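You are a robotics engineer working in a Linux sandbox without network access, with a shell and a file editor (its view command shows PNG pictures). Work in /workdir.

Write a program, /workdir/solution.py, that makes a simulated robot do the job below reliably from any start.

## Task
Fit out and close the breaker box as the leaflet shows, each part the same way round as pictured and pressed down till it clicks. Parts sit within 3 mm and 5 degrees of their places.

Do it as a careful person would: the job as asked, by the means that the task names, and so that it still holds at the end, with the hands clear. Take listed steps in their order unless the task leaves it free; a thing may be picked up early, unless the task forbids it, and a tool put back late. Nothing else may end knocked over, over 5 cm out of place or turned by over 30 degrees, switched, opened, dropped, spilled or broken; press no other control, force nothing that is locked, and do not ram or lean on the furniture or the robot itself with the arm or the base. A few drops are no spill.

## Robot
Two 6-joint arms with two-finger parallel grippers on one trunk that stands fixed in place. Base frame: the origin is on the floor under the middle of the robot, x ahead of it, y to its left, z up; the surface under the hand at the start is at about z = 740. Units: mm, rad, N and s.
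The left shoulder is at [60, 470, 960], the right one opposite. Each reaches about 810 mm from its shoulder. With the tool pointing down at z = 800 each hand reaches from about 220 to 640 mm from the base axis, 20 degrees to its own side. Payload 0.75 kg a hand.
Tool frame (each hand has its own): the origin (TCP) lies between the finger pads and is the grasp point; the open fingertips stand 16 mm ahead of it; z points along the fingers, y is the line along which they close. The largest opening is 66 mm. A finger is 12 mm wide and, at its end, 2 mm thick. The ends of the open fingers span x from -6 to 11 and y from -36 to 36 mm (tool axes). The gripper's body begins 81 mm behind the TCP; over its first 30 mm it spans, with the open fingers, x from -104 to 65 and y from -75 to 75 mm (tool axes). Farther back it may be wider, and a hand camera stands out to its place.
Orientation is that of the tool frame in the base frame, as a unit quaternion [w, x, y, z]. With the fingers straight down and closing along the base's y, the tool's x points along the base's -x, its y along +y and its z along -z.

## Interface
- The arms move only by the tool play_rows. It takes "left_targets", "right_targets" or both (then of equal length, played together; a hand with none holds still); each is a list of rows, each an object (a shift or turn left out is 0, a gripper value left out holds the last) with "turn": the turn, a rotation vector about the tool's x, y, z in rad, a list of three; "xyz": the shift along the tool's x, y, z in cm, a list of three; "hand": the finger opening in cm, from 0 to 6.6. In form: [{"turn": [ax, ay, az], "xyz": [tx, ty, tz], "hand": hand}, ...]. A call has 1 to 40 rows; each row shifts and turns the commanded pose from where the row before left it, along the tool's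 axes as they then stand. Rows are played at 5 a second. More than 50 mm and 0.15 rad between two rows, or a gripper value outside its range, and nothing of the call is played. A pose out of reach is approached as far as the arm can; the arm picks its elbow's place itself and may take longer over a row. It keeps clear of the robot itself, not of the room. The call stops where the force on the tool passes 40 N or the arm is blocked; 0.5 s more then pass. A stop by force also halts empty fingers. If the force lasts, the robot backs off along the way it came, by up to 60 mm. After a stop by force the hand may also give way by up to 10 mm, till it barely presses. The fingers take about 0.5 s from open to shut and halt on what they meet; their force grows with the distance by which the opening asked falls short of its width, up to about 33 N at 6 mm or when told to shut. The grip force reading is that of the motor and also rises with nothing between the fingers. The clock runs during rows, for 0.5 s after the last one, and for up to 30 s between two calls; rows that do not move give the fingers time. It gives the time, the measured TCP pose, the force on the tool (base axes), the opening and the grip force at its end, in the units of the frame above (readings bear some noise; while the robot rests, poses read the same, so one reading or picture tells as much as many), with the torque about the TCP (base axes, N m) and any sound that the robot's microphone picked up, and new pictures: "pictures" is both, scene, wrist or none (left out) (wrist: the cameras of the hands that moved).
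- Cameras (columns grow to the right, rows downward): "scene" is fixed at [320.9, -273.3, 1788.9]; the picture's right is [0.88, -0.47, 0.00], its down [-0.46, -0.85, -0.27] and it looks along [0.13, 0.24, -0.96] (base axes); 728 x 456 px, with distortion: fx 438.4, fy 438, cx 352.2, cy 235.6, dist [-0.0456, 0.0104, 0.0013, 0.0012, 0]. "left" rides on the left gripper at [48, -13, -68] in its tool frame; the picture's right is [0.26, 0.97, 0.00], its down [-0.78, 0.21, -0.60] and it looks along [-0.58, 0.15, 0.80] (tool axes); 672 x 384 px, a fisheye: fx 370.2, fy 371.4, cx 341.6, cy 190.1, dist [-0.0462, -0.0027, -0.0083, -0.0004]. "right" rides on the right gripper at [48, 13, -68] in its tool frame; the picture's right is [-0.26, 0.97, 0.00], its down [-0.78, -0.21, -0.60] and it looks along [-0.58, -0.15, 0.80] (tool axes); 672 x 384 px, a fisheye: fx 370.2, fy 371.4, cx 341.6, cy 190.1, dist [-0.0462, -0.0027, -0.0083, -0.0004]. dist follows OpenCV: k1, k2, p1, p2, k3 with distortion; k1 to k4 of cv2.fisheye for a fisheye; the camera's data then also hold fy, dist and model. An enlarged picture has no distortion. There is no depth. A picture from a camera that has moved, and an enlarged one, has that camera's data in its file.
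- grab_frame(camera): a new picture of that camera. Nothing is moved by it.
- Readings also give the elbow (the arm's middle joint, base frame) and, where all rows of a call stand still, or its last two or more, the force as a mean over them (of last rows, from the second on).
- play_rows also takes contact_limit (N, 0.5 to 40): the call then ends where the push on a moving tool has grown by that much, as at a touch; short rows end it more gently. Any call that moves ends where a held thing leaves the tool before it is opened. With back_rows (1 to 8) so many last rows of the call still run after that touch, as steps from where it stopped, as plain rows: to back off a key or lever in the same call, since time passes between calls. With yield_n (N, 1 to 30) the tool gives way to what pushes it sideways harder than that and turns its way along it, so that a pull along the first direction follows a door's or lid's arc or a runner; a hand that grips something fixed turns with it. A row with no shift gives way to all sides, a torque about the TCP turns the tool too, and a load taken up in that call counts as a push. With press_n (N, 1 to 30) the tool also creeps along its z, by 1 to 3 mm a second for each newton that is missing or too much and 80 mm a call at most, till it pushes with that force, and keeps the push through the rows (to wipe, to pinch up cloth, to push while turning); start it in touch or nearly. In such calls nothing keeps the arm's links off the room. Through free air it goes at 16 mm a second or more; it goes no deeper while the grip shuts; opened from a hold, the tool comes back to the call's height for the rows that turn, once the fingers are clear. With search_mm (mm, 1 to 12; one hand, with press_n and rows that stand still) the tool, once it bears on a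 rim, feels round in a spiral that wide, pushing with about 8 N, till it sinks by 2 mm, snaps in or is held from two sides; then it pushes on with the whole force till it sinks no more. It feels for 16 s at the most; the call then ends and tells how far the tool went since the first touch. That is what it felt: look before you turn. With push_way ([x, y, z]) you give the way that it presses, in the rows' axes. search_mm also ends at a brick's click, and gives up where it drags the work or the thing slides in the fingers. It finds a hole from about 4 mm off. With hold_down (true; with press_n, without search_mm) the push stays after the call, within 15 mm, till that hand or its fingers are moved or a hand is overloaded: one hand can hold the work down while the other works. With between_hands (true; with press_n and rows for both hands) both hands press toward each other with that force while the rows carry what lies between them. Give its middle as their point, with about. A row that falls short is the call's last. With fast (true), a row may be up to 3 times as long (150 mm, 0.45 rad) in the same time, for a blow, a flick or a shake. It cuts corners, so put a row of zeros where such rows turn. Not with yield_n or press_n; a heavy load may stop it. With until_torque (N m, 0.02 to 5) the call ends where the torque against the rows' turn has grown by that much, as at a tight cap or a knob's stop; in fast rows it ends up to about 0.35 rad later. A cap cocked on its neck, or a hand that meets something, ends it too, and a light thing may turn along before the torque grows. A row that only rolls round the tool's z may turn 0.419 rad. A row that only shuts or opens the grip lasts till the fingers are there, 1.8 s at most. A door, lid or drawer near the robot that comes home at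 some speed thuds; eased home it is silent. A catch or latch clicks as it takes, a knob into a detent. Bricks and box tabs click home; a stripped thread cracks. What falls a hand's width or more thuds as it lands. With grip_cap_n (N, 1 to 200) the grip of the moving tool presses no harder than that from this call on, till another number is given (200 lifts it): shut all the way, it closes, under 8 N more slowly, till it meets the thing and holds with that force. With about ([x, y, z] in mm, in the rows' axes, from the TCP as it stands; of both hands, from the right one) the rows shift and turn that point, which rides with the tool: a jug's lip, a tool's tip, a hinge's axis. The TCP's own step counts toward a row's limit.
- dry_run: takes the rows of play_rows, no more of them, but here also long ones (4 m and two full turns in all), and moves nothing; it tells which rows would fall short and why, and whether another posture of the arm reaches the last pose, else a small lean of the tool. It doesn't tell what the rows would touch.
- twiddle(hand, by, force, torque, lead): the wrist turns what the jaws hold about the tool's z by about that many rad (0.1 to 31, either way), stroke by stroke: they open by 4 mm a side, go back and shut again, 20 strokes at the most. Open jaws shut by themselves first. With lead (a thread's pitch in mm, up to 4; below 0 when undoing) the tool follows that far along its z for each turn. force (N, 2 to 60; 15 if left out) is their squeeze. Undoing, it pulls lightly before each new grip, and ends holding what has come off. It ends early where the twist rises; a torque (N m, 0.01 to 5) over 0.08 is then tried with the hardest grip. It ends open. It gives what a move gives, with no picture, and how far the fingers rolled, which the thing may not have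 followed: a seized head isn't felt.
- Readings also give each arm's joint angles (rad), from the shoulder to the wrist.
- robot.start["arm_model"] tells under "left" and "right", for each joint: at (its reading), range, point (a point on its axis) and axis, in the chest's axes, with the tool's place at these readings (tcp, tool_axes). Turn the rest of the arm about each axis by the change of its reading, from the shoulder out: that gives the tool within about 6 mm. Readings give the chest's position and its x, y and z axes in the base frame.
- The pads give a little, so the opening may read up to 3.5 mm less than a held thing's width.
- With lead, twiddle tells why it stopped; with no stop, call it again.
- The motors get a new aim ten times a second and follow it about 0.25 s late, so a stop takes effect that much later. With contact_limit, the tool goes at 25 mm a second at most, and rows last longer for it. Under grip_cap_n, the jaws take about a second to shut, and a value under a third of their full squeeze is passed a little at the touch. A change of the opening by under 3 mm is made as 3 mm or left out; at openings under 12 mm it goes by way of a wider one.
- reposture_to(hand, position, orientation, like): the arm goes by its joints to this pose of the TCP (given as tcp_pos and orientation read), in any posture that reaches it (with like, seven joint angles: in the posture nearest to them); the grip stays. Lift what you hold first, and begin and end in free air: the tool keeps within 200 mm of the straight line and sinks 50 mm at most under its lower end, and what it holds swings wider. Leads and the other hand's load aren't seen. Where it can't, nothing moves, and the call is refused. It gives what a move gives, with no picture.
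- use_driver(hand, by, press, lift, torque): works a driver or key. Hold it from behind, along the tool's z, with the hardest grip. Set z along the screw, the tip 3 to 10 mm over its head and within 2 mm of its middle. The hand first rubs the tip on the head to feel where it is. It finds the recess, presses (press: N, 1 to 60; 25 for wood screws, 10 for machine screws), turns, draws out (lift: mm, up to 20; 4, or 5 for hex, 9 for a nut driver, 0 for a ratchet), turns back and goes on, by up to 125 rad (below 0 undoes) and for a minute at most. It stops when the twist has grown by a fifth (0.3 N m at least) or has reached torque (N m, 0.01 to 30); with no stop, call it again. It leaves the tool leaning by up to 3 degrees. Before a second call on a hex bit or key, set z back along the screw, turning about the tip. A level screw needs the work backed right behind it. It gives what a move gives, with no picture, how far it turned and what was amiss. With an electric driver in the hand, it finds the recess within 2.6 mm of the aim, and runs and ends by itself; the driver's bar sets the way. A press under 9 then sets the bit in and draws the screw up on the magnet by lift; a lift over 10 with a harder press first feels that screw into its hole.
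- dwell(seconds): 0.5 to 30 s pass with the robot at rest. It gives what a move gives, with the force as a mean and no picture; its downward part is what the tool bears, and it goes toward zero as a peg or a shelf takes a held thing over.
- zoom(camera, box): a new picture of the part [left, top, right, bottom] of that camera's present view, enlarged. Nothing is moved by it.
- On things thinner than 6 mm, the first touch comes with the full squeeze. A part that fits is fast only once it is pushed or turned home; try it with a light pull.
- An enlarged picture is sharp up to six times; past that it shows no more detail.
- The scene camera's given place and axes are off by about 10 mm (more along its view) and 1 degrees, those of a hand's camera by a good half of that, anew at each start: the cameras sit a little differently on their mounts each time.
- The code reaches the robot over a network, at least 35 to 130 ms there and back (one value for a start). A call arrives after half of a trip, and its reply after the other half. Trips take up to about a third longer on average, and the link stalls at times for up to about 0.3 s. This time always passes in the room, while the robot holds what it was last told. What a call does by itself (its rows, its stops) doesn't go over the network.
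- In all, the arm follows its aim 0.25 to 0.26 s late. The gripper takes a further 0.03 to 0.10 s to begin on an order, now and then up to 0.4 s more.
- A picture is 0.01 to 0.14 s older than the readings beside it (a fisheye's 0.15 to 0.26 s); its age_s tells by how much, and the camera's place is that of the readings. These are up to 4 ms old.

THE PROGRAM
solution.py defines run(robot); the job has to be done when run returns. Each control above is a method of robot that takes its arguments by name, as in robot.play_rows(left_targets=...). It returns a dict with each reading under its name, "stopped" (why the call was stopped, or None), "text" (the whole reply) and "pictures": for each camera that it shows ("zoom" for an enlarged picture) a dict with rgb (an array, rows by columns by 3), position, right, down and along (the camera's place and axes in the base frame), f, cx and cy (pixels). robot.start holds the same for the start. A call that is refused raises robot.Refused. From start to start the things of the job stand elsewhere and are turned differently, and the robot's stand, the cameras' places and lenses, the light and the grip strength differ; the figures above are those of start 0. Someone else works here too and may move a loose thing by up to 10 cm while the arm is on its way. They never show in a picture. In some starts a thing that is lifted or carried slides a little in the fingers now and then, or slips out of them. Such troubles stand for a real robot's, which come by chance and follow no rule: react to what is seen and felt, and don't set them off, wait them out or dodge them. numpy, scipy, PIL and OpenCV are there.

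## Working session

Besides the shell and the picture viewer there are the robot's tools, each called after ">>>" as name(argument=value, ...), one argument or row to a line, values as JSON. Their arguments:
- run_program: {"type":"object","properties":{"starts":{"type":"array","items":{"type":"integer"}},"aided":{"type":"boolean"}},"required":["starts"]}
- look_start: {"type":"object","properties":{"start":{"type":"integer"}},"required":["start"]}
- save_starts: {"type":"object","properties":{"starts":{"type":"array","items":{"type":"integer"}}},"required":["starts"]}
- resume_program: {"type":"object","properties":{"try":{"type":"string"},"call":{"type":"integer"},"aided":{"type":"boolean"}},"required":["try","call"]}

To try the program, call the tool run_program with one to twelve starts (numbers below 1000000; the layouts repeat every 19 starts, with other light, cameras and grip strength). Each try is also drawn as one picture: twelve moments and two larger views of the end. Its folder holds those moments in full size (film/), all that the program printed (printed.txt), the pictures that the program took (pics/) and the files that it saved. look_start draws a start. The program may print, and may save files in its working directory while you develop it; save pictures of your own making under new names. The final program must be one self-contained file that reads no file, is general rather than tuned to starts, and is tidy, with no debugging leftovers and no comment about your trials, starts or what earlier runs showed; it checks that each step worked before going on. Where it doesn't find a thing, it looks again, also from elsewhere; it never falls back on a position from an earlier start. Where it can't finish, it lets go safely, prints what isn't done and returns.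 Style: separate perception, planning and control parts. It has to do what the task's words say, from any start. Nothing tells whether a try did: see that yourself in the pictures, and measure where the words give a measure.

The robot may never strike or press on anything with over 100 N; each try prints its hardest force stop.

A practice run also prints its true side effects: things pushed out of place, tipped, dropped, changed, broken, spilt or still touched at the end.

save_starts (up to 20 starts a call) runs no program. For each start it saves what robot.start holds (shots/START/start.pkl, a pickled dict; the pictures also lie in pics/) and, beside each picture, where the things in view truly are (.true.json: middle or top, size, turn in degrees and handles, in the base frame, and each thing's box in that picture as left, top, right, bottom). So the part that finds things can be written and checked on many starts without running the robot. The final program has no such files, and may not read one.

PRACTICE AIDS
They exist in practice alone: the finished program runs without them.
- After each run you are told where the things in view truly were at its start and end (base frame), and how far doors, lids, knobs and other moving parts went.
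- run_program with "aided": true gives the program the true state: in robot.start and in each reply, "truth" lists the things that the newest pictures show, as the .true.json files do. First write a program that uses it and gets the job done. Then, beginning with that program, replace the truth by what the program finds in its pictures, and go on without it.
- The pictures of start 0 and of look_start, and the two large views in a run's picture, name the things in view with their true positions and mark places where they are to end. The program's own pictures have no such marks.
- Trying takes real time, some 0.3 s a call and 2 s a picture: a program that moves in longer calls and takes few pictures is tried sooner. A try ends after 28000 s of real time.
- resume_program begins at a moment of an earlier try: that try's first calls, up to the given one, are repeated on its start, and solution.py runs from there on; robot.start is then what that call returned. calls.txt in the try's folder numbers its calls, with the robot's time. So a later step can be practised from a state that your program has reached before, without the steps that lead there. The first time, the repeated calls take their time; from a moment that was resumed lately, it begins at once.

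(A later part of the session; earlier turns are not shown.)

```bash
cd /workdir && cat src/e_search.py
```

```text
# ======================================================================================
# Perception: finding parts
# ======================================================================================

class Relief:
    """The height of everything on the table, cell by cell."""

    CELL, LOW, SIZE = 1.5, np.array([-420, -660]), (560, 880)

    def __init__(self, bodies, heights=None):
        self.heights = np.full(self.SIZE, -8, np.float32) if heights is None else heights.copy()
        for body in bodies:
            placed = body.world
            for solid in body.solids:
                self.add(solid, placed)

    def add(self, solid, placed):
        cells = (apply(placed, solid.vertices)[:, :2] - self.LOW) / self.CELL
        (i, j), (k, m) = np.clip(np.ceil([cells.min(0), cells.max(0)]), 0, self.SIZE).astype(int)
        normals = solid.planes[:, :3] @ placed[:3, :3].T
        x, y = self.LOW[0] + self.CELL * np.arange(i, k)[:, None], self.LOW[1] + self.CELL * np.arange(j, m)
        top, bottom = 1e4, -1e4
        for (a, b, c), d in zip(normals, solid.planes[:, 3] - normals @ placed[:3, 3]):
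            z = -(a * x + b * y + d) / (c + 1e-9)
            top, bottom = (np.minimum(top, z), bottom) if c > -1e-9 else (top, np.maximum(bottom, z))
        np.maximum(self.heights[i:k, j:m], np.where(top >= bottom, top, -8), out=self.heights[i:k, j:m])

    @classmethod
    def cells(cls, x, y):
        i, j = (np.clip((v - np.float32(cls.LOW[n])) / cls.CELL + 0.5, 0, cls.SIZE[n] - 1).astype(np.int32)
                for n, v in enumerate((x, y)))
        return i * cls.SIZE[1] + j

    @classmethod
    def places(cls):
        return cls.LOW + cls.CELL * np.indices(cls.SIZE, np.float32).transpose(1, 2, 0)

    def widened(self, by):
        return cv2.dilate(self.heights, disc(by / self.CELL))

    def without_ridges(self):
        return cv2.morphologyEx(self.heights, cv2.MORPH_OPEN, disc(2))


def disc(radius):
    offsets = np.arange(-int(radius), int(radius) + 1)
    return np.uint8(np.hypot(offsets[:, None], offsets) <= radius + 0.3)


def near_board(points):
    """A weight that is 1 on the board and fades beside it."""
    return 1 / (1 + ((np.maximum(abs(points[..., :2]) - (190, 440), 0) / 70) ** 2).sum(-1))


class Evidence:
    """What a view shows that the known bodies do not account for."""

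    def __init__(self, view, bodies, step=3):
        self.view, self.step, self.grid = view, step, view.grid(step)
        placed = view.placed(bodies)
        hit, depth, facing = view.cast(placed, self.grid.reshape(-1, 2))
        self.depth = np.float32(depth.reshape(self.grid.shape[:2]))
        self.materials = np.array([p[1].material for p in placed] + [WOOD])[hit].reshape(self.depth.shape)
        self.owners = np.array([p[0] for p in placed] + [-1])[hit].reshape(self.depth.shape)
        upright = (facing @ view.camera.world[2, :3] < 0.5).reshape(self.depth.shape) & (self.materials != WOOD)
        self.explained = np.maximum.reduce([self.materials == OTHER, view.likeness(self.materials, self.grid),
                                            upright * view.likeness(SHADE, self.grid)])
        self.maps = {}

    def gain(self, material, blur):
        """For each cell, the worth of covering it with a lit face and with one that may be in shade."""
        if (material, blur) not in self.maps:
            lit = self.view.likeness(material, self.grid) * (1 - 0.5 * self.explained) - 0.15 - 0.35 * self.explained
            shaded = np.maximum(lit, 0.8 * self.view.likeness(SHADE, self.grid) - 0.6)
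            self.maps[material, blur] = [cv2.GaussianBlur(g, (0, 0), blur).ravel() for g in (lit, shaded)]
        return self.maps[material, blur]

    def edges(self, blur):
        """For each of eight directions: how near each cell is to an edge that runs that way."""
        if blur not in self.maps:
            gu, gv = self.view.gradient
            uu, uv, vv = (cv2.blur(cv2.transform(p, np.ones((1, 3))), (self.step | 1,) * 2)[::self.step, ::self.step]
                          [:self.depth.shape[0], :self.depth.shape[1]] for p in (gu * gu, gu * gv, gv * gv))
            layers = []
            for angle in np.arange(8) * np.float32(np.pi / 8):
                across = np.float32(np.sin(angle) ** 2 * uu - np.sin(2 * angle) * uv + np.cos(angle) ** 2 * vv)
                contrast = np.sqrt(np.maximum(6 * across - 5 * (uu + vv), 0))
                layers.append(cv2.GaussianBlur(cv2.dilate(contrast / (contrast + 0.1), disc(blur)), (0, 0), blur))
            self.maps[blur] = np.reshape(layers, (8, -1))
        return self.maps[blur]

    def cells(self, in_camera, points):
        """For each pose and point: its cell in the grid, whether it shows there, and its ray."""
        x, y, z = apply_all(in_camera, points)
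        x, y, (rows, columns) = x / np.maximum(z, 1), y / np.maximum(z, 1), self.depth.shape
        u, v = (np.float32(self.view.f / self.step) * c + np.float32(middle / self.step + 0.5)
                for c, middle in zip((x, y), self.view.centre))
        inside = (u >= 0) & (u < columns) & (v >= 0) & (v < rows)
        cells = (v.astype(np.int32) * columns + u.astype(np.int32)) * inside
        return cells, inside & (z < self.depth.ravel()[cells] + 6), x, y

    def viewpoints(self, shape, poses):
        in_camera = inv(self.view.camera.world) @ poses
        eye = -np.einsum('nji,nj->ni', in_camera[:, :3, :3], in_camera[:, :3, 3]) - shape.middle
        return np.float32(in_camera), eye, (eye @ SIGHT_LINES.T).argmax(1)

    def exposed(self, shape, poses):
        """For each pose and each point of the shape's faces: its cell, and how much of it shows."""
        in_camera, eye, line = self.viewpoints(shape, poses)
        cells, shows, _, _ = self.cells(in_camera, shape.points)
        planes = np.c_[shape.normals, ((shape.middle - shape.points) * shape.normals).sum(1)]
        facing = np.float32(np.c_[eye, np.ones(len(eye))] / np.linalg.norm(eye, axis=1)[:, None]) @ np.float32(planes.T)
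        return cells, shape.exposure[line] * np.maximum(facing, 0) * shows

    def colour_score(self, shape, poses, blur=0.6):
        """How much more of the picture is accounted for if the shape lies in each of the poses."""
        cells, weight = self.exposed(shape, poses)
        materials, layer = np.unique(shape.materials, return_inverse=True)
        gains = np.concatenate([self.gain(m, blur) for m in materials])
        layer = 2 * layer + (poses[:, 2, :3] @ shape.normals.T < 0.5)
        return (weight * gains[layer, cells]).sum(1) / (0.5 + 0.5 * weight.sum(1))

    def edge_score(self, shape, poses, blur):
        in_camera, _, line = self.viewpoints(shape, poses)
        cells, shows, x, y = self.cells(in_camera, shape.edge_points)
        dx, dy, dz = in_camera[:, :3, shape.edge_axes].transpose(1, 0, 2)
        direction = (np.arctan2(dy - y * dz, dx - x * dz) * (8 / np.pi) + 16.5).astype(np.int32) & 7
        return (shape.edge_exposure[line] * np.where(shows, self.edges(blur)[direction, cells], 0.15)).sum(1)

    def score(self, shape, poses, blur=0.6):
        return self.colour_score(shape, poses, blur) + self.edge_score(shape, poses, blur)

    def support(self, part):
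        """The share of the part that shows, and how well its mark, its body and all round it fit in colour."""
        placed, shape = self.view.placed([part]), part.shape
        hit, depth, facing = self.view.cast(placed, self.grid.reshape(-1, 2))
        shows = (hit >= 0) & (depth < self.depth.ravel() + 6)
        if not shows.any():
            return 0, 0, 0, 0
        materials, pixels = np.array([p[1].material for p in placed])[hit[shows]], self.grid.reshape(-1, 2)[shows]
        weight = np.where(facing[shows] @ self.view.camera.world[2, :3] < 0.5, 0.3, 1)
        like = self.view.likeness(materials, pixels)
        groups = [weight * (materials == m) for m in (shape.mark, shape.material)]
        inner, outer = (cv2.dilate(np.uint8(hit >= 0).reshape(self.depth.shape), disc(r)) for r in (3, 6))
        outline = cv2.convexHull(np.float32(self.view.project(apply(part.world, shape.corners))))
        return (min(shows.sum() * self.step ** 2 / cv2.contourArea(outline), 1),
                *[(w @ like + 0.2) / (w.sum() + 0.6) for w in groups],
                (self.explained * (outer - inner)).sum() / ((outer - inner).sum() + 1))

    def leads(self, shape, material, count):
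        """Pixels at which one material of the shape may be, the likeliest first."""
        fresh = 1 - cv2.dilate(self.explained, disc(0.8))
        per_mm = self.view.f / self.step / np.percentile(self.depth, 25)

        def share(of, size):
            return cv2.GaussianBlur(fresh * self.view.likeness(of, self.grid), (0, 0), size * per_mm)

        size = np.sqrt(shape.areas[material] / 4)
        response = share(material, size / 5) - 0.8 * share(material, min(size, 50))
        response *= np.minimum(1, 8 * share(shape.material, shape.radius / 2))
        response *= near_board(self.view.on_plane(self.grid, 20))
        peaks = response >= cv2.dilate(response, disc(np.clip(size / 2, 12, 25) * per_mm))
        peaks &= response > max(0.015, 0.15 * response.max())
        return self.grid[peaks][np.argsort(-response[peaks])[:count]]


def lay_down(shape, poses, heights):
    """The poses lowered onto the relief, and how far (rad) the part could still tip from each."""
    x, y, z = apply_all(poses, shape.skin)
    air = z - heights.ravel()[Relief.cells(x, y)]
    drop = air.min(1, keepdims=True)
    air, x, y = air - drop + 0.3, x - x.mean(1, keepdims=True), y - y.mean(1, keepdims=True)
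    hinges = np.float32(unit(poses[:, :2, :3].transpose(2, 0, 1) + 1e-6)).transpose(0, 2, 1)[..., None]
    slopes = [(c * y - s * x) / air for c, s in (*hinges, (0, 1), (1, 0))]
    prop = np.min([np.minimum(s.max(1), -s.min(1)) for s in slopes], axis=0)
    return shifted(poses, -drop * Z), np.arctan2(1, np.maximum(prop, 1))


def search(shape, evidences, heights, seeds, shift, flat_rounds=0, pivot=None, propped=False):
    """Lets each seed pose climb to a better score; returns the best few, the best first.

    The part rests on the relief unless it is propped, by something that the relief lacks.
    """
    rng, pivot = np.random.default_rng(0), shape.middle if pivot is None else pivot
    for stage in range(flat_rounds + 6):
        brood, shrink = np.clip(800 // len(seeds), 8, 60), 0.72 ** stage
        poses = np.repeat(seeds, brood, 0)
        steps = rng.normal(size=(len(poses), 6)) * [shift, shift, shift * propped, 7 * DEG, 7 * DEG, 12 * DEG] * shrink
        steps[::1 if stage < flat_rounds else 2, 3:5] = steps[::brood] = 0
        poses = pose(poses[:, :3] @ np.r_[pivot, 1] + steps[:, :3],
                     Rotation.from_rotvec(steps[:, 3:]).as_matrix() @ poses[:, :3, :3]) @ pose(-pivot)
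        lowered, tipping = lay_down(shape, poses, heights)
        poses = shifted(lowered, (poses - lowered)[:, :3, 3].clip(0, 20 * propped))
        scores = np.mean([e.score(shape, poses, 1.5 if stage < 3 else 0.6) for e in evidences], 0)
        scores -= (0.1 if propped else 0.4) * (tipping + shape.oddness(poses))
        best = scores.reshape(-1, brood).argmax(1) + brood * np.arange(len(seeds))
        seeds = poses[best[np.argsort(-scores[best])[:max(len(seeds) * 3 // 5, 10)]]]
    return seeds


def guess_poses(shape, material, evidence, heights, pixel):
    """The best score for the shape with that material near a pixel, and the poses that come near it."""
    points, guesses = shape.points[shape.materials == material], []
    centre = points.mean(0)
    for turns, handicap in ((shape.turns, 0), (shape.slants, 0.2)):
        level = 20
        for _ in range(3):
            seeds = pose(evidence.view.on_plane(pixel, level), turns) @ pose(-centre)
            level = lay_down(shape, seeds, heights)[0][:, 2:3] @ np.r_[centre, 1]
        seeds = search(shape, [evidence], heights, seeds, 2 + points.std(0).max() / 3, 2, centre)
        guesses.append((evidence.score(shape, seeds[:1])[0] - handicap, seeds))
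        if not 0.4 < guesses[0][0] < 1.1:
            break
    return max(guesses, key=lambda guess: guess[0])


def guess_stands(shape, evidence):
    """Scores and poses for the shape standing between each pair of the board's rails that fits it."""
    pairs = [pose([x, y, 0], YAWS[::6]) for x, y, gap in STANDS if shape.material == WHITE and 0 < gap - shape.high[1] < 1.2]
    return [(evidence.score(shape, pair).max(), pair) for pair in pairs]


def unlike_poses(shape, poses, count):
    kept = []
    for candidate in poses:
        gaps = [apart(k, shape.nearest(candidate, k)) for k in kept]
        if all(shift > 2 or turn > 6 * DEG for shift, turn in gaps):
            kept.append(candidate)
    return kept[:count]


class Part(Frame):
    def __init__(self, shape, placed):
        super().__init__(placed, None, shape.solids)
        self.shape, self.close_up = shape, None
        self.fit = 0          # how well it fitted the views in which it was found
        self.gripped = None   # its pose in the hand when it was taken
        self.missed = []      # grasps that have failed
        self.refusals = 0     # how often it has gone into its seat without a click
        self.tries = 0        # how often it has been offered to its seat
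        self.fast = False     # whether it has withstood a pull
        self.margin = 0.02    # for the busbar: by how much this way round has fitted the views better than the other,
        self.reversal = BUSBAR_WAYS[1]  # and the move that leads from this way to the other

    @property
    def middle(self):
        return apply(self.world, self.shape.middle)

    def rivals(self, finds):
        """Those of some other finds that claim the same place."""
        return [p for p in finds if np.linalg.norm(p.middle - self.middle) < 0.6 * min(p.shape.radius, self.shape.radius)]

    def weigh(self, ways, lead):
        """Adds to the lead of its pose over the other way round, and takes the better.  Returns whether that is the other."""
        margin = self.margin + lead
        self.local, other = ways[::-1] if margin < 0 else ways
        self.margin, self.reversal = abs(margin), inv(self.local) @ other
        trace('  way round', lead, 0, margin)
        return margin < 0

    def leeway(self, shift, turn):
        """Covariance of the part's pose from deviations about its middle, along the board's axes."""
        carry = adjoint(inv(self.world) @ pose(self.middle))
        return carry @ spread(shift, turn) @ carry.T


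def face_mark(part, evidences):
    """Turns a part end for end if its mark plainly shows on the other side.  Returns whether it did."""
    if part.shape.mark == part.shape.material:
        return False
    ways, marks = part.local @ pose(rotation=YAWS[::6]), []
    for part.local in ways:
        marks.append([e.support(part)[1] for e in evidences])
    turned = max(np.subtract(marks[1], marks[0]), key=abs) > 0.4
    part.local = ways[int(turned)]
    trace('  FLIPPED', part.shape.name, *marks) if turned else 0
    return turned


def best_fit(part, evidences, others, heights, seeds, shift):
    """The likeliest rest of a part that some seed poses lead to: its score, how well its edges fit, and its pose."""
    shape, views, results = part.shape, [e.view for e in evidences], []
    starts = unlike_poses(shape, search(shape, evidences, heights, seeds, shift), 6 if shape.radius < 40 else 3)
    for start in starts + [lay_down(shape, shape.upright(starts[0])[None], heights)[0][0]] * (shape is PLATE):
        part.local = start
        refine(views, others + [part], [part], {part: (start, part.leeway((2, 2, 0.6), (3, 3, 5)))}, spacing=4)
        edges = agreement(views, others + [part], [part], 4)[0]
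        gain = np.mean([e.colour_score(shape, part.local[None])[0] for e in evidences])
        odd = 1.2 * lay_down(shape, start[None], heights)[1] + 0.5 * shape.oddness(part.local[None])
        trace('lead   cand', part.local[2, :3], gain, edges, odd)
        results.append((gain + 3 * edges - odd[0], edges, part.local))
    return max(results, key=lambda r: r[0])


def propped_fit(part, evidences, others, heights):
    """How well a part's edges fit if it leans or lies on something unknown, and its pose then."""
    shape, views, flat, results = part.shape, [e.view for e in evidences], part.local, []
    leans = [rot(angle * DEG * axis) for angle in (0, 15, 30) for axis in YAWS[:, 0]]
    seeds = pose(part.middle + 8 * Z, leans) @ pose(-part.middle) @ flat
    for part.local in unlike_poses(shape, search(shape, evidences, heights, seeds, 5, propped=True), 4):
        refine(views, others + [part], [part], {part: (part.local, part.leeway(3, 5))}, (16, 12, 8, 5, 3, 2), spacing=4)
        results.append((agreement(views, others + [part], [part], 4)[0], part.local))
    part.local = flat
    return max(results, key=lambda r: r[0])


def locate(part, views, others, heights, seeds):
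    """Fits a lying part to the views, starting from the seed poses.

    Returns how well it fits, and how well its mark does.
    """
    shape, evidences = part.shape, [Evidence(view, others) for view in views]
    if shape.radius < 40:
        rolls = [rot(a * DEG * np.eye(3)[np.argmax(shape.high - shape.low)]) for a in range(30, 360, 30)]
        seeds = np.concatenate([seeds[:5], seeds[0] @ pose(shape.middle, rolls) @ pose(-shape.middle)])
    _, edges, part.local = best_fit(part, evidences, others, heights, seeds, 3.5)
    part.reversal = BUSBAR_WAYS[1]
    if shape is BUSBAR and part.local[2, 2] < 0.7:  # Aslant on one face, it looks much as it does flat on the other.
        scores, fits, ways = zip(*[best_fit(part, evidences, others, heights, way @ BUSBAR_ROLLS, 2)
                                   for way in part.local @ BUSBAR_WAYS])
        edges = fits[int(part.weigh(ways, (scores[0] - scores[1]) * len(views) / 3))]
    if edges < 0.32 and shape.radius < 100 and (shape.radius > 40 or len(views) > 1):
        propped_edges, propped = propped_fit(part, evidences, others, heights)
        if propped_edges > max(0.27, 1.3 * edges):
            trace('  PROPPED', edges, propped_edges, part, Part(shape, propped))
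            edges, part.local = propped_edges, propped
    if shape is PLATE and part.local[2, 2] > np.cos(8 * DEG):
        (level,), (tipping,) = lay_down(shape, shape.upright(part.local)[None], heights)
        if tipping < 0.1 and apart(level, part.local)[0] < 2.5:
            part.local = level
    face_mark(part, evidences)
    shown, mark, body, surround = np.array([e.support(part) for e in evidences]).T
    trace('  fit', shown, mark, body, surround, edges)
    if shown.max() < 0.15:
        return 0, 0
    return edges * np.sqrt(body[shown >= 0.15].min()) * (0.2 + 0.8 * surround.max()), mark.max()
```

```bash
cd /workdir && cat src/f_scene.py
```

```text
# ======================================================================================
# Perception: the whole scene
# ======================================================================================

class Scene:
    """What lies where, as far as the cameras have shown it."""

    AREA = np.array([[-230, -540], [310, 500]])       # what the scene camera is asked to show
    WORKSPACE = np.array([[-230, -540], [310, 452]])  # beyond this the hands keep high, whatever it shows

    def __init__(self, robot):
        self.robot, self.lens = robot, robot.start['pictures']['scene']
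        self.board = Frame(pose(), None, board_solids())
        self.base = Part(BASE, NEST)
        self.parts, self.arms, self.phantoms = [self.base], [], []
        self.camera = Camera(shifted(camera_pose(self.lens), [-520, 0, -748]), Frame(pose()))
        self.fixtures = Relief([self.board]).heights

    @property
    def robot_pose(self):
        return self.camera.world @ inv(camera_pose(self.lens))

    def loose(self, shape=None):
        return [p for p in self.parts if p.parent is None and (p.shape is shape if shape else p is not self.base)]

    def fitted(self):
        return [p for p in self.parts if p.parent is self.base]

    def part_in(self, place):
        return next((p for p in self.fitted() if np.linalg.norm(p.local[:3, 3] - place) < 5), None)

    def bodies(self, without=None):
        things = [p for p in self.parts if without not in p.chain()]
        return [self.board] + things + [f for arm in self.arms for f in arm.fingers + arm.links]

    def relief(self, without=None):
        hands = {arm.hand for arm in self.arms} | {without}
        return Relief([p for p in self.parts if hands.isdisjoint(p.chain())], self.fixtures)

    def zoom(self, low, high):
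        """A picture from the scene camera of a block of space; None if that lies outside its view."""
        lens, size = self.lens, np.array(self.lens['rgb'].shape[1::-1])
        points = apply(inv(self.camera.world), list(itertools.product(*zip(low, high))))
        matrix = np.array([[lens['f'], 0, lens['cx']], [0, lens.get('fy', lens['f']), lens['cy']], [0, 0, 1]])
        pixels = cv2.projectPoints(points, 0 * X, 0 * X, matrix, np.array(lens.get('dist', np.zeros(5))))[0][:, 0]
        first, last = np.clip([pixels.min(0), pixels.max(0)], 0, size)
        if (last - first).min() < 8:
            return None
        extent = np.maximum(last - first, size / 6)
        first = np.clip((first + last - extent) / 2, 0, size - extent)
        return self.robot.zoom(camera='scene', box=[int(v) for v in (*first, *(first + extent))])['pictures']['zoom']

    def find_board(self):
        """Works out the scene camera's pose over the board, and returns how well that fits."""
        origin, bodies = self.camera.parent, self.bodies()
        align(View(self.zoom((-260, -480, 0), (260, 480, 0)), self.camera), bodies, origin, spread((60, 60, 15), (1, 1, 2)))
        views = [View(self.zoom((-170, y - 150, 0), (170, y + 150, 0)), self.camera) for y in (-280, 0, 280)]
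        results = []
        for axis, count in ((Y, 4), (X, 2), (Y, 4)):  # One rail passes for another, so the fit is begun in many places.
            for start in shifted(origin.local, np.outer(np.arange(-count, count + 1), 12.5 * axis)):
                origin.local = start
                refine(views, bodies, bodies, {origin: (start, spread(15, 1.5))}, (12, 8, 8, 5, 3, 2, 2))
                results.append((agreement(views, bodies, bodies)[0], origin.local))
            fit, origin.local = max(results, key=lambda r: r[0])
        trace('board', *sorted({round(r[0], 2) for r in results})[-5:])
        self.results = results  # DEV
        return fit

    def follow_board(self, view):
        """Tells from a view straight down whether the board has slid, and corrects the camera's and arms' places."""
        camera, before, bodies = view.camera, view.camera.local, self.bodies()
        old_fit = agreement([view], bodies, [self.board])[0]
        refine([view], bodies, [self.board], {camera: (before, spread((8, 8, 0.1), (0.002, 0.002, 1)))}, (20, 12, 8, 5, 3, 2))
        move = camera.local @ inv(before)
        trace('  board?', old_fit, agreement([view], bodies, [self.board])[0], move[:3, 3], rotvec(move)[2] / DEG)
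        if agreement([view], bodies, [self.board])[0] < max(1.3 * old_fit, 0.2):
            camera.local = before
            return False
        self.camera.parent.local = move @ self.camera.parent.local
        for arm in self.arms:
            arm.model.carry(move)
            arm.place_frames()
        return True

    def find_base(self):
        """Looks from above whether the base has slid, and where to."""
        base, bodies, rng = self.base, self.bodies(), np.random.default_rng(0)
        view = View(self.zoom(base.middle - (130, 170, 0), base.middle + (130, 170, 0)), self.camera)
        traced, before = [base] + self.fitted(), base.local
        results = [(0.2, before)]
        top = next((p for p in traced if p.shape is COVER), base)
        evidence, seeds = Evidence(view, self.bodies(base)), before[None]
        for size in (1, 0.4, 0.15, 0.06):
            steps = rng.normal(size=(1000, 3)) * (30, 30, 8 * DEG) * size
            poses = np.repeat(seeds, 1000 // len(seeds), 0) @ pose(steps * (X + Y), Rotation.from_rotvec(steps * Z).as_matrix())
            seeds = poses[np.argsort(-evidence.score(top.shape, poses @ inv(before) @ top.world, 1.5))[:10]]
        for base.local, tilt in ((before, 0.2), (seeds[0], 1)):
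            leeway = base.leeway((4, 4, 1.5 * tilt), (tilt, tilt, 2))
            refine([view], bodies, traced, {base: (base.local, leeway)}, (12, 8, 8, 5, 3, 2))
            results.append((agreement([view], bodies, traced)[0] / (1 + tilt / 10), base.local))
        base.local = max(results, key=lambda r: r[0])[1]
        trace('  base?', *[r[0] for r in results[1:]], (base.local - before)[:3, 3], base, view)
        shift, turn = apart(before, base.local)
        if shift < 1.8 and turn < 1.2 * DEG:
            base.local = before

    def mosaic(self):
        """The table from the scene camera as if that looked straight down, a millimetre to a pixel."""
        (x0, y0), (x1, y1) = self.AREA
        x, y, height = self.camera.world[:3, 3]
        camera = Camera(pose([x, y, height], np.array([Y, X, -Z]).T))
        camera.tint = self.camera.tint
        rgb = np.zeros((x1 - x0, y1 - y0, 3), np.uint8)
        for rows, columns in itertools.product(np.array_split(np.arange(x0, x1), 2), np.array_split(np.arange(y0, y1), 4)):
            tile = self.zoom((rows[0], columns[0], 0), (rows[-1], columns[-1], 0))
            if tile is not None:
                points = apply(inv(self.camera.world), rows[:, None, None] * X + columns[:, None] * Y)
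                pixels = tile['f'] * points[..., :2] / points[..., 2:] + (tile['cx'], tile['cy'])
                rgb[np.ix_(rows - x0, columns - y0)] = sample(tile['rgb'], pixels)
        return View({'rgb': rgb, 'f': height, 'cx': y - y0, 'cy': x - x0}, camera)

    def missing(self, shape):
        return sum(s is shape for s, _ in LEAFLET) + (shape is BASE) - sum(p.shape is shape for p in self.parts)

    def discover(self, view):
        """Looks in a view for the parts that are not accounted for."""
        for shape in 2 * LARGEST_FIRST:
            for material in dict.fromkeys((shape.mark, shape.material)):
                if self.missing(shape):
                    self.parts += self.look_for(shape, material, view, self.missing(shape))

    def discover_best(self, views):
        """The same in several views.  A shadow may pass for a part, so only the best finds count."""
        known, finds = len(self.parts), []
        for view in views:
            self.discover(view)
            trace('  search', view, *[(p, p.fit) for p in self.parts[known:]])
            finds += self.parts[known:]
            del self.parts[known:]
        for part in sorted(finds, key=lambda p: -p.fit):
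            if self.missing(part.shape) and not part.rivals(self.parts[known:]):
                self.parts.append(part)

    def look_for(self, shape, material, view, count):
        heights, evidence, finds = self.relief().without_ridges(), Evidence(view, self.bodies(), 2), []
        ambiguous = any(self.missing(other) for other in LARGEST_FIRST if other is not shape and other.radius == shape.radius)
        guesses = [guess_poses(shape, material, evidence, heights, pixel)
                   for pixel in evidence.leads(shape, material, count + 3)] + guess_stands(shape, evidence)
        for score, seeds in sorted(guesses, key=lambda guess: -guess[0]):
            trace('lead', shape.name, seeds[0][:3, 3].round(), score)
            if score < 0.4 or sum(p.fit > 0.12 + 0.2 * score for p in finds) >= count:
                break
            part = Part(shape, seeds[0])
            part.close_up = self.zoom(part.middle - shape.radius, part.middle + shape.radius * (X + Y))
            views = [View(part.close_up, self.camera)] if part.close_up else []
            views += [view] if view.camera.parent or not views else []
            fit, mark = locate(part, views, self.bodies(), heights, seeds)
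            fit *= near_board(part.middle) * (mark > 0.3 or not ambiguous)
            fit *= 0.5 if apply(part.world, shape.corners)[:, 2].min() > 30 and abs(part.middle[1]) > 130 else 1
            misled = sum(np.linalg.norm(part.middle - at) < 20 for at in self.phantoms)
            part.local, part.fit = max(part.local @ shape.twins, key=lambda placed: placed[2, 2]), fit / 2 ** misled
            if fit > 0.17 and misled < 2 and all(part.fit > p.fit for p in part.rivals(finds)):
                finds = [p for p in finds if p not in part.rivals(finds)] + [part]
        return sorted(finds, key=lambda p: -p.fit)[:count]

    def strays(self, view):
        """The lying parts that a view does not show where they were."""
        bodies = self.bodies()
        evidence, result = Evidence(view, bodies, 2), []
        for part in self.loose():
            cells = cv2.erode(np.uint8(evidence.owners == bodies.index(part)), disc(0.8)) > 0
            cells &= cv2.dilate(np.uint8(evidence.materials == OTHER), disc(6)) == 0
            wrong = (evidence.explained[cells] < 0.15).sum() / (cells.sum() + 6)
            trace('    stray?', part.shape.name, cells.sum(), wrong) if wrong > 0.2 else 0
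            if wrong > (0.25 if part.shape is COVER else 0.45):
                result.append(part)
        return result

    def overview(self):
        return View(self.zoom((-200, -440, 0), (220, 420, 0)), self.camera)

    def confirm(self, part):
        """Fits a lying part to a new close-up.  Returns whether it may be there: one that is hidden may."""
        part.close_up = self.zoom(part.middle - part.shape.radius, part.middle + part.shape.radius * (X + Y))
        if part.close_up:
            view = View(part.close_up, self.camera)
            if Evidence(view, self.bodies(part)).support(part)[0] > 0.45:
                return self.relocate(part, [view])
        part.close_up = None
        return True

    def dismiss(self, part):
        """Forgets a part that is not there, or no longer, and notes the place so as not to be misled again."""
        self.parts.remove(part)
        self.phantoms.append(part.middle)

    def rename(self, part, shape):
        """Corrects a part's kind; those that have passed for that kind so far are to be found anew."""
        self.parts = [p for p in self.parts if p not in self.loose(shape)]
        part.shape, part.solids = shape, shape.solids

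    def relocate(self, part, views):
        before, margin, others = part.local, part.margin, self.bodies(part)
        fit = locate(part, views, others, self.relief(part).without_ridges(), np.array([before] * 5))[0]
        found = fit > 0.13 and agreement(views[:1], others + [part], [part], 4)[0] > 0.2
        part.local, part.margin = (part.shape.nearest(part.local, before), part.margin) if found else (before, margin)
        return found

    def survey(self, doubtful=()):
        """Finds the parts that are missing or have moved; the doubtful ones get a close look."""
        view = self.mosaic()
        if self.follow_board(view):
            doubtful = self.loose()
        self.find_base()
        for part in [p for p in self.loose() if p in doubtful] + [p for p in self.strays(view) if p not in doubtful]:
            if not self.confirm(part):
                self.parts.remove(part)
        self.discover(view)
        self.map_surroundings(view)
        trace('survey', view, *self.loose())
        return view  # DEV

    def map_surroundings(self, view):
        """Marks as tall whatever stands beside the board, all beyond the workspace, and the robot's stand."""
        evidence, places = Evidence(view, self.bodies(), 2), Relief.places()
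        foreign = evidence.explained < 0.2
        foreign &= np.maximum(view.likeness(YELLOW, evidence.grid), view.likeness(PINE, evidence.grid)) <= view.likeness(
            WHITE, evidence.grid) + 0.1
        x, y = np.moveaxis(view.on_plane(evidence.grid, 0)[..., :2], -1, 0)
        foreign &= (x > -190) & ((x > 175) | (abs(y) > 425))
        _, labels, stats, _ = cv2.connectedComponentsWithStats(cv2.morphologyEx(np.uint8(foreign), cv2.MORPH_OPEN, disc(2)))
        foreign = np.uint8((labels > 0) & (stats[labels, cv2.CC_STAT_AREA] > 400))
        foreign = sample(cv2.morphologyEx(foreign, cv2.MORPH_CLOSE, disc(10)), (places - self.AREA[0])[..., ::-1] / 2) > 0
        x = places[..., 0]
        foreign |= (x > -200) & ((places < self.WORKSPACE[0]) | (places > self.WORKSPACE[1])).any(-1)
        heights = np.where(foreign, 80 + 1.8 * np.maximum(x - 200, 0), -8)
        stand = apply(self.robot_pose, [210, 0, 845])
        heights[x < stand[0]] = stand[2]
        self.fixtures = Relief([self.board], np.float32(heights)).heights


def find_fingers(arm, view):
    """Tells the arm's model how its camera sits on its mount, if the outlines of both fingers can be fitted."""
    model, results = arm.model, []
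    offsets = sorted(itertools.product((0, -1, 1), (0, -1, 1), range(-3, 4)), key=np.linalg.norm)
    for start in [model.mount] + list(model.nominal[1] @ pose(np.multiply(offsets, (7, 7, 9)))):
        arm.camera.local = start
        information = refine([view], arm.fingers, arm.fingers, {arm.camera: (start, spread((7, 7, 12), 0.7))},
                             (40, 30, 20, 12, 8, 5, 3, 2) if results else (5, 3, 2, 2))
        results.append((min(agreement([view], arm.fingers, [f])[0] for f in arm.fingers), arm.camera.local, information))
        if results[-1][0] > 0.33:
            break
    fit, mount, information = max(results, key=lambda r: r[0])
    trace('fingers', arm.name, fit, len(results), difference(model.nominal[1], mount)[:3])
    if fit > 0.24:
        model.add_mount(mount, information)
    arm.place_frames()


def glance(scene, arm, base_doubt=1):
    """A view from the hand's camera, by which the arm's model and the base's pose are corrected."""
    picture = scene.robot.zoom(camera=arm.name, box=[75, 0, 615, 200])['pictures']['zoom']
    view, model, base = View(picture, arm.camera, arm.links), arm.model, scene.base
    if len(model.mounts) < 3 and not arm.load:
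        find_fingers(arm, view)
    bodies, doubt = scene.bodies(), model.doubt(arm.q)
    traced = [scene.board, base] + [p for p in scene.fitted() if p.shape.material == WHITE]
    priors = {arm.hand: (arm.tool, 2 * doubt),
              base: (base.local, base_doubt ** 2 * base.leeway((0.8, 0.8, 0.15), (0.1, 0.15, 0.4)))}
    if np.trace(doubt[:3, :3]) + 150 ** 2 * np.trace(doubt[3:, 3:]) > 5 ** 2:
        align(view, bodies, arm.hand, doubt)
    information = refine([view], bodies, traced, priors, (12 * base_doubt, 12, 8, 5, 3, 2))
    fit, count = agreement([view], bodies, traced)
    trace('glance', arm.name, fit, count, (arm.tool - priors[arm.hand][0])[:3, 3], 'base', base.local[:3, 3], rotvec(base.local) / DEG)
    if fit > 0.2 and count > 40:
        shared = information[:6, 6:] @ np.linalg.solve(information[6:, 6:] + np.linalg.inv(priors[base][1]), information[6:, :6])
        model.add_sighting(arm.q, arm.tool, information[:6, :6] - shared)
        arm.correction = (arm.q, difference(model.forward(arm.q), arm.camera.world @ inv(model.mount)))
    else:
        base.local = priors[base][0]
    arm.place_frames()
    return view


def check_way_round(scene, part, view):
    """Turns the busbar, whose sides look much alike, end for end if the views so far speak for that."""
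    bodies, fits = scene.bodies(), []
    ways = [part.local, part.local @ part.reversal]
    for way in ways:
        fits.append(0)
        for start in way @ pose(np.outer((-1.6, 0, 1.6), X)):
            part.local = start
            refine([view], bodies, [part], {part: (start, part.leeway((1.5, 1.5, 1), 3))}, (12, 8, 5, 3, 2), 4)
            fits[-1] = max(fits[-1], agreement([view], bodies, [part], 4)[0])
    if part.weigh(ways, fits[0] - fits[1]):
        part.gripped = part.local


def in_sight(scene, part, view):
    """Whether a view shows enough of a held part to tell anything about it."""
    bodies = scene.bodies(part) + [part]
    in_hand = [body for body in bodies if body.parent is part.parent]
    return len(view.outline(bodies, [part], 6)) >= 0.3 * len(view.outline(in_hand, [part], 6))


def kind_by_lever(scene, part, view):
    """The kind of a held part: the one that it was taken for, unless its lever plainly has another's colour."""
    evidence = Evidence(view, scene.bodies(part), 5)
    leads = {shape: evidence.support(Part(shape, part.world))[1] - (0.65 if shape.mark == DARK else 0.4)
             for shape in LARGEST_FIRST if (shape.radius, shape.material) == (part.shape.radius, part.shape.material)}
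    leads[part.shape] = evidence.support(part)[1]
    return max(leads, key=leads.get)


def refit_held(scene, part, view):
    """Finds how a part sits between the fingers, where it can swing and slide, downward above all."""
    others, shape, hand, results = scene.bodies(part), part.shape, part.parent.world, []
    evidence, rng = Evidence(view, others, 5), np.random.default_rng(0)
    seeds = sunk = pose(np.outer((0, -10, -20, -30), hand[2, :3])) @ part.gripped
    for size in (1, 0.5, 0.25, 0.12):
        steps = rng.normal(size=(800 // len(seeds), len(seeds), 3)) * (6, 22 * DEG, 6) * size
        swings = Rotation.from_rotvec((steps * Y).reshape(-1, 3)).as_matrix().reshape(*steps.shape, 3)
        poses = (pose(TIP + steps * (X + Z), swings) @ pose(-TIP) @ seeds).reshape(-1, 4, 4)
        seeds = poses[np.argsort(-evidence.score(shape, hand @ poses, 1.5))[:10]]
    for start, play in [(part.gripped, 0.6), (seeds[0], 1.5)] + [(placed, 3) for placed in sunk]:
        carry, part.local = adjoint(inv(start) @ pose(TIP)), start
        leeway = carry @ spread((play, 0.4, play), (1, 2 + play, 1)) @ carry.T
        refine([view], others + [part], [part], {part: (start, leeway)}, (12, 8, 5, 3, 2) if play < 2 else (24, 16, 8, 5, 3, 2))
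        slide = hand[:3, :3] @ (apply(start, shape.middle) - apply(part.gripped, shape.middle))
        oddness = np.linalg.norm(slide / (25, 25, 25 if slide[2] > 0 else 70)) + apart(start, part.gripped)[1]
        if not results or within_solids(apply_all(inv(part.local)[None], TIP[None]), shape.solids, 4).any():
            results.append((agreement([view], others + [part], [part])[0] / (1 + oddness), part.local))
    trace('  held', *[r[0] for r in results], '|', *[apart(part.gripped, r[1])[0] for r in results])
    (fit, part.local), (best_fit, best) = results[0], max(results, key=lambda r: r[0])
    if best_fit > 1.25 * fit + 0.03:
        part.local = part.gripped = best
    if face_mark(part, [evidence]):
        part.gripped = part.local
```

View /workdir/runs/061_start292/v0079.jpg

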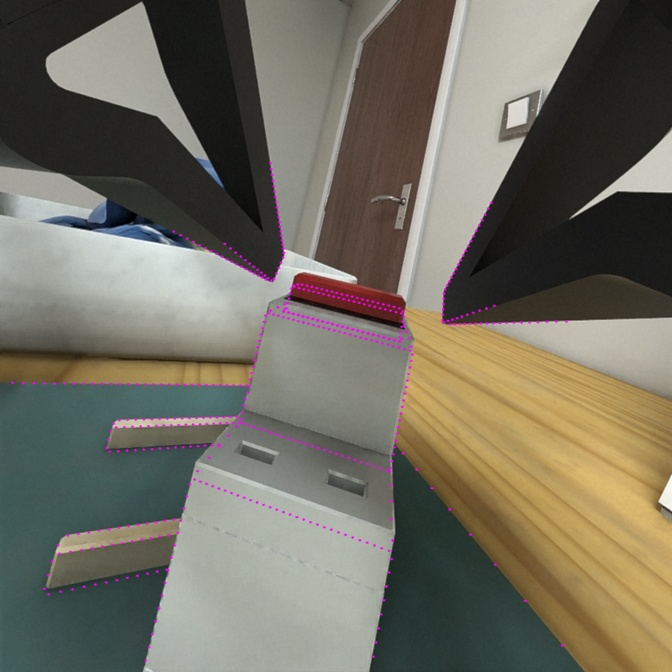

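```bash
cd /workdir && for r in runs/05[4-9]*start* runs/06*; do k=${r##*start}; if [ $((k%19)) = 7 ]; then echo $r; ls $r | head -5 | tr '\n' ' '; echo; fi; done; for r in runs/0[3-5]*start*; do k=${r##*start}; if [ $((k%19)) = 7 ] && [ -f $r/log.txt ]; then echo $r; grep -m1 survey $r/log.txt | grep -oE "<main sw[^>]*>" ; fi; done 2>/dev/null | tail -12; grep -E "SETBACK|PROPPED|TURNED|absent" runs/061_start292/log.txt | cut -c1-200; grep survey runs/061_start292/log.txt | grep -oE "^ *[0-9]+|<main sw[^>]*>" | tr '\n' ' '
```

```text
runs/054_start235
calls.txt film film.png pics printed.txt 
runs/056_start254
calls.txt film film.png job1033.pkl job1085.pkl 
runs/057_start273
calls.txt film film.png pics printed.txt 
runs/061_start292
calls.txt film film.png job430.pkl job70.pkl 
runs/044_start159
<main sw [104. 326.  35.] t2/0 err [ 2.1  2.3 -2.7] dy-0>
runs/044_start178
<main sw [103. 325.  35.] t1/0 err [ 1.1  0.8 -2.7] dy-0>
runs/045_start159
<main sw [104. 326.  35.] t1/0 err [ 2.1  2.4 -2.6] dy-0>
runs/050_start197
<main sw [102. 324.  36.] t0/0 err [ 0.4  0.2 -2.1] dy-0>
runs/052_start216
<main sw [103. 322.  36.] t0/0 err [ 0.6 -2.2 -2.1] dy-0>
runs/056_start254
<main sw [103. 324.  35.] t1/0 err [ 0.6  0.2 -2.7] dy-0>
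79   absent <main sw [102. 324.  35.] t1/0 err [ 0.4  0.1 -2.7] dy-0> v79
79 SETBACK the main switch is not where it was 
102   absent <main sw [102. 324.  35.] t1/0 err [ 0.4  0.1 -2.7] dy-0> v102
102 SETBACK the main switch is not where it was 
222 SETBACK no main switch is to be seen 
244   absent <main sw [102. 324.  36.] t1/0 err [ 0.3 -0.  -2.1] dy-0> v244
244 SETBACK the main switch is not where it was 
288   absent <main sw [102. 324.  36.] t1/0 err [ 0.3 -0.  -2.1] dy-0> v288
288 SETBACK the main switch is not where it was 
408 SETBACK no main switch is to be seen 
430   absent <main sw [102. 324.  35.] t1/0 err [ 0.4  0.1 -2.7] dy-0> v430
430 SETBACK the main switch is not where it was 
41 <main sw [102. 324.  35.] t1/0 err [ 0.4  0.1 -2.7] dy-0> 95 <main sw [102. 324.  35.] t1/0 err [ 0.4  0.1 -2.7] dy-0> 127 147 237 <main sw [102. 324.  36.] t1/0 err [ 0.3 -0.  -2.1] dy-0> 281 <main sw [102. 324.  36.] t1/0 err [ 0.3 -0.  -2.1] dy-0> 313 333 423 <main sw [102. 324.  35.] t1/0 err [ 0.4  0.1 -2.7] dy-0> 
```

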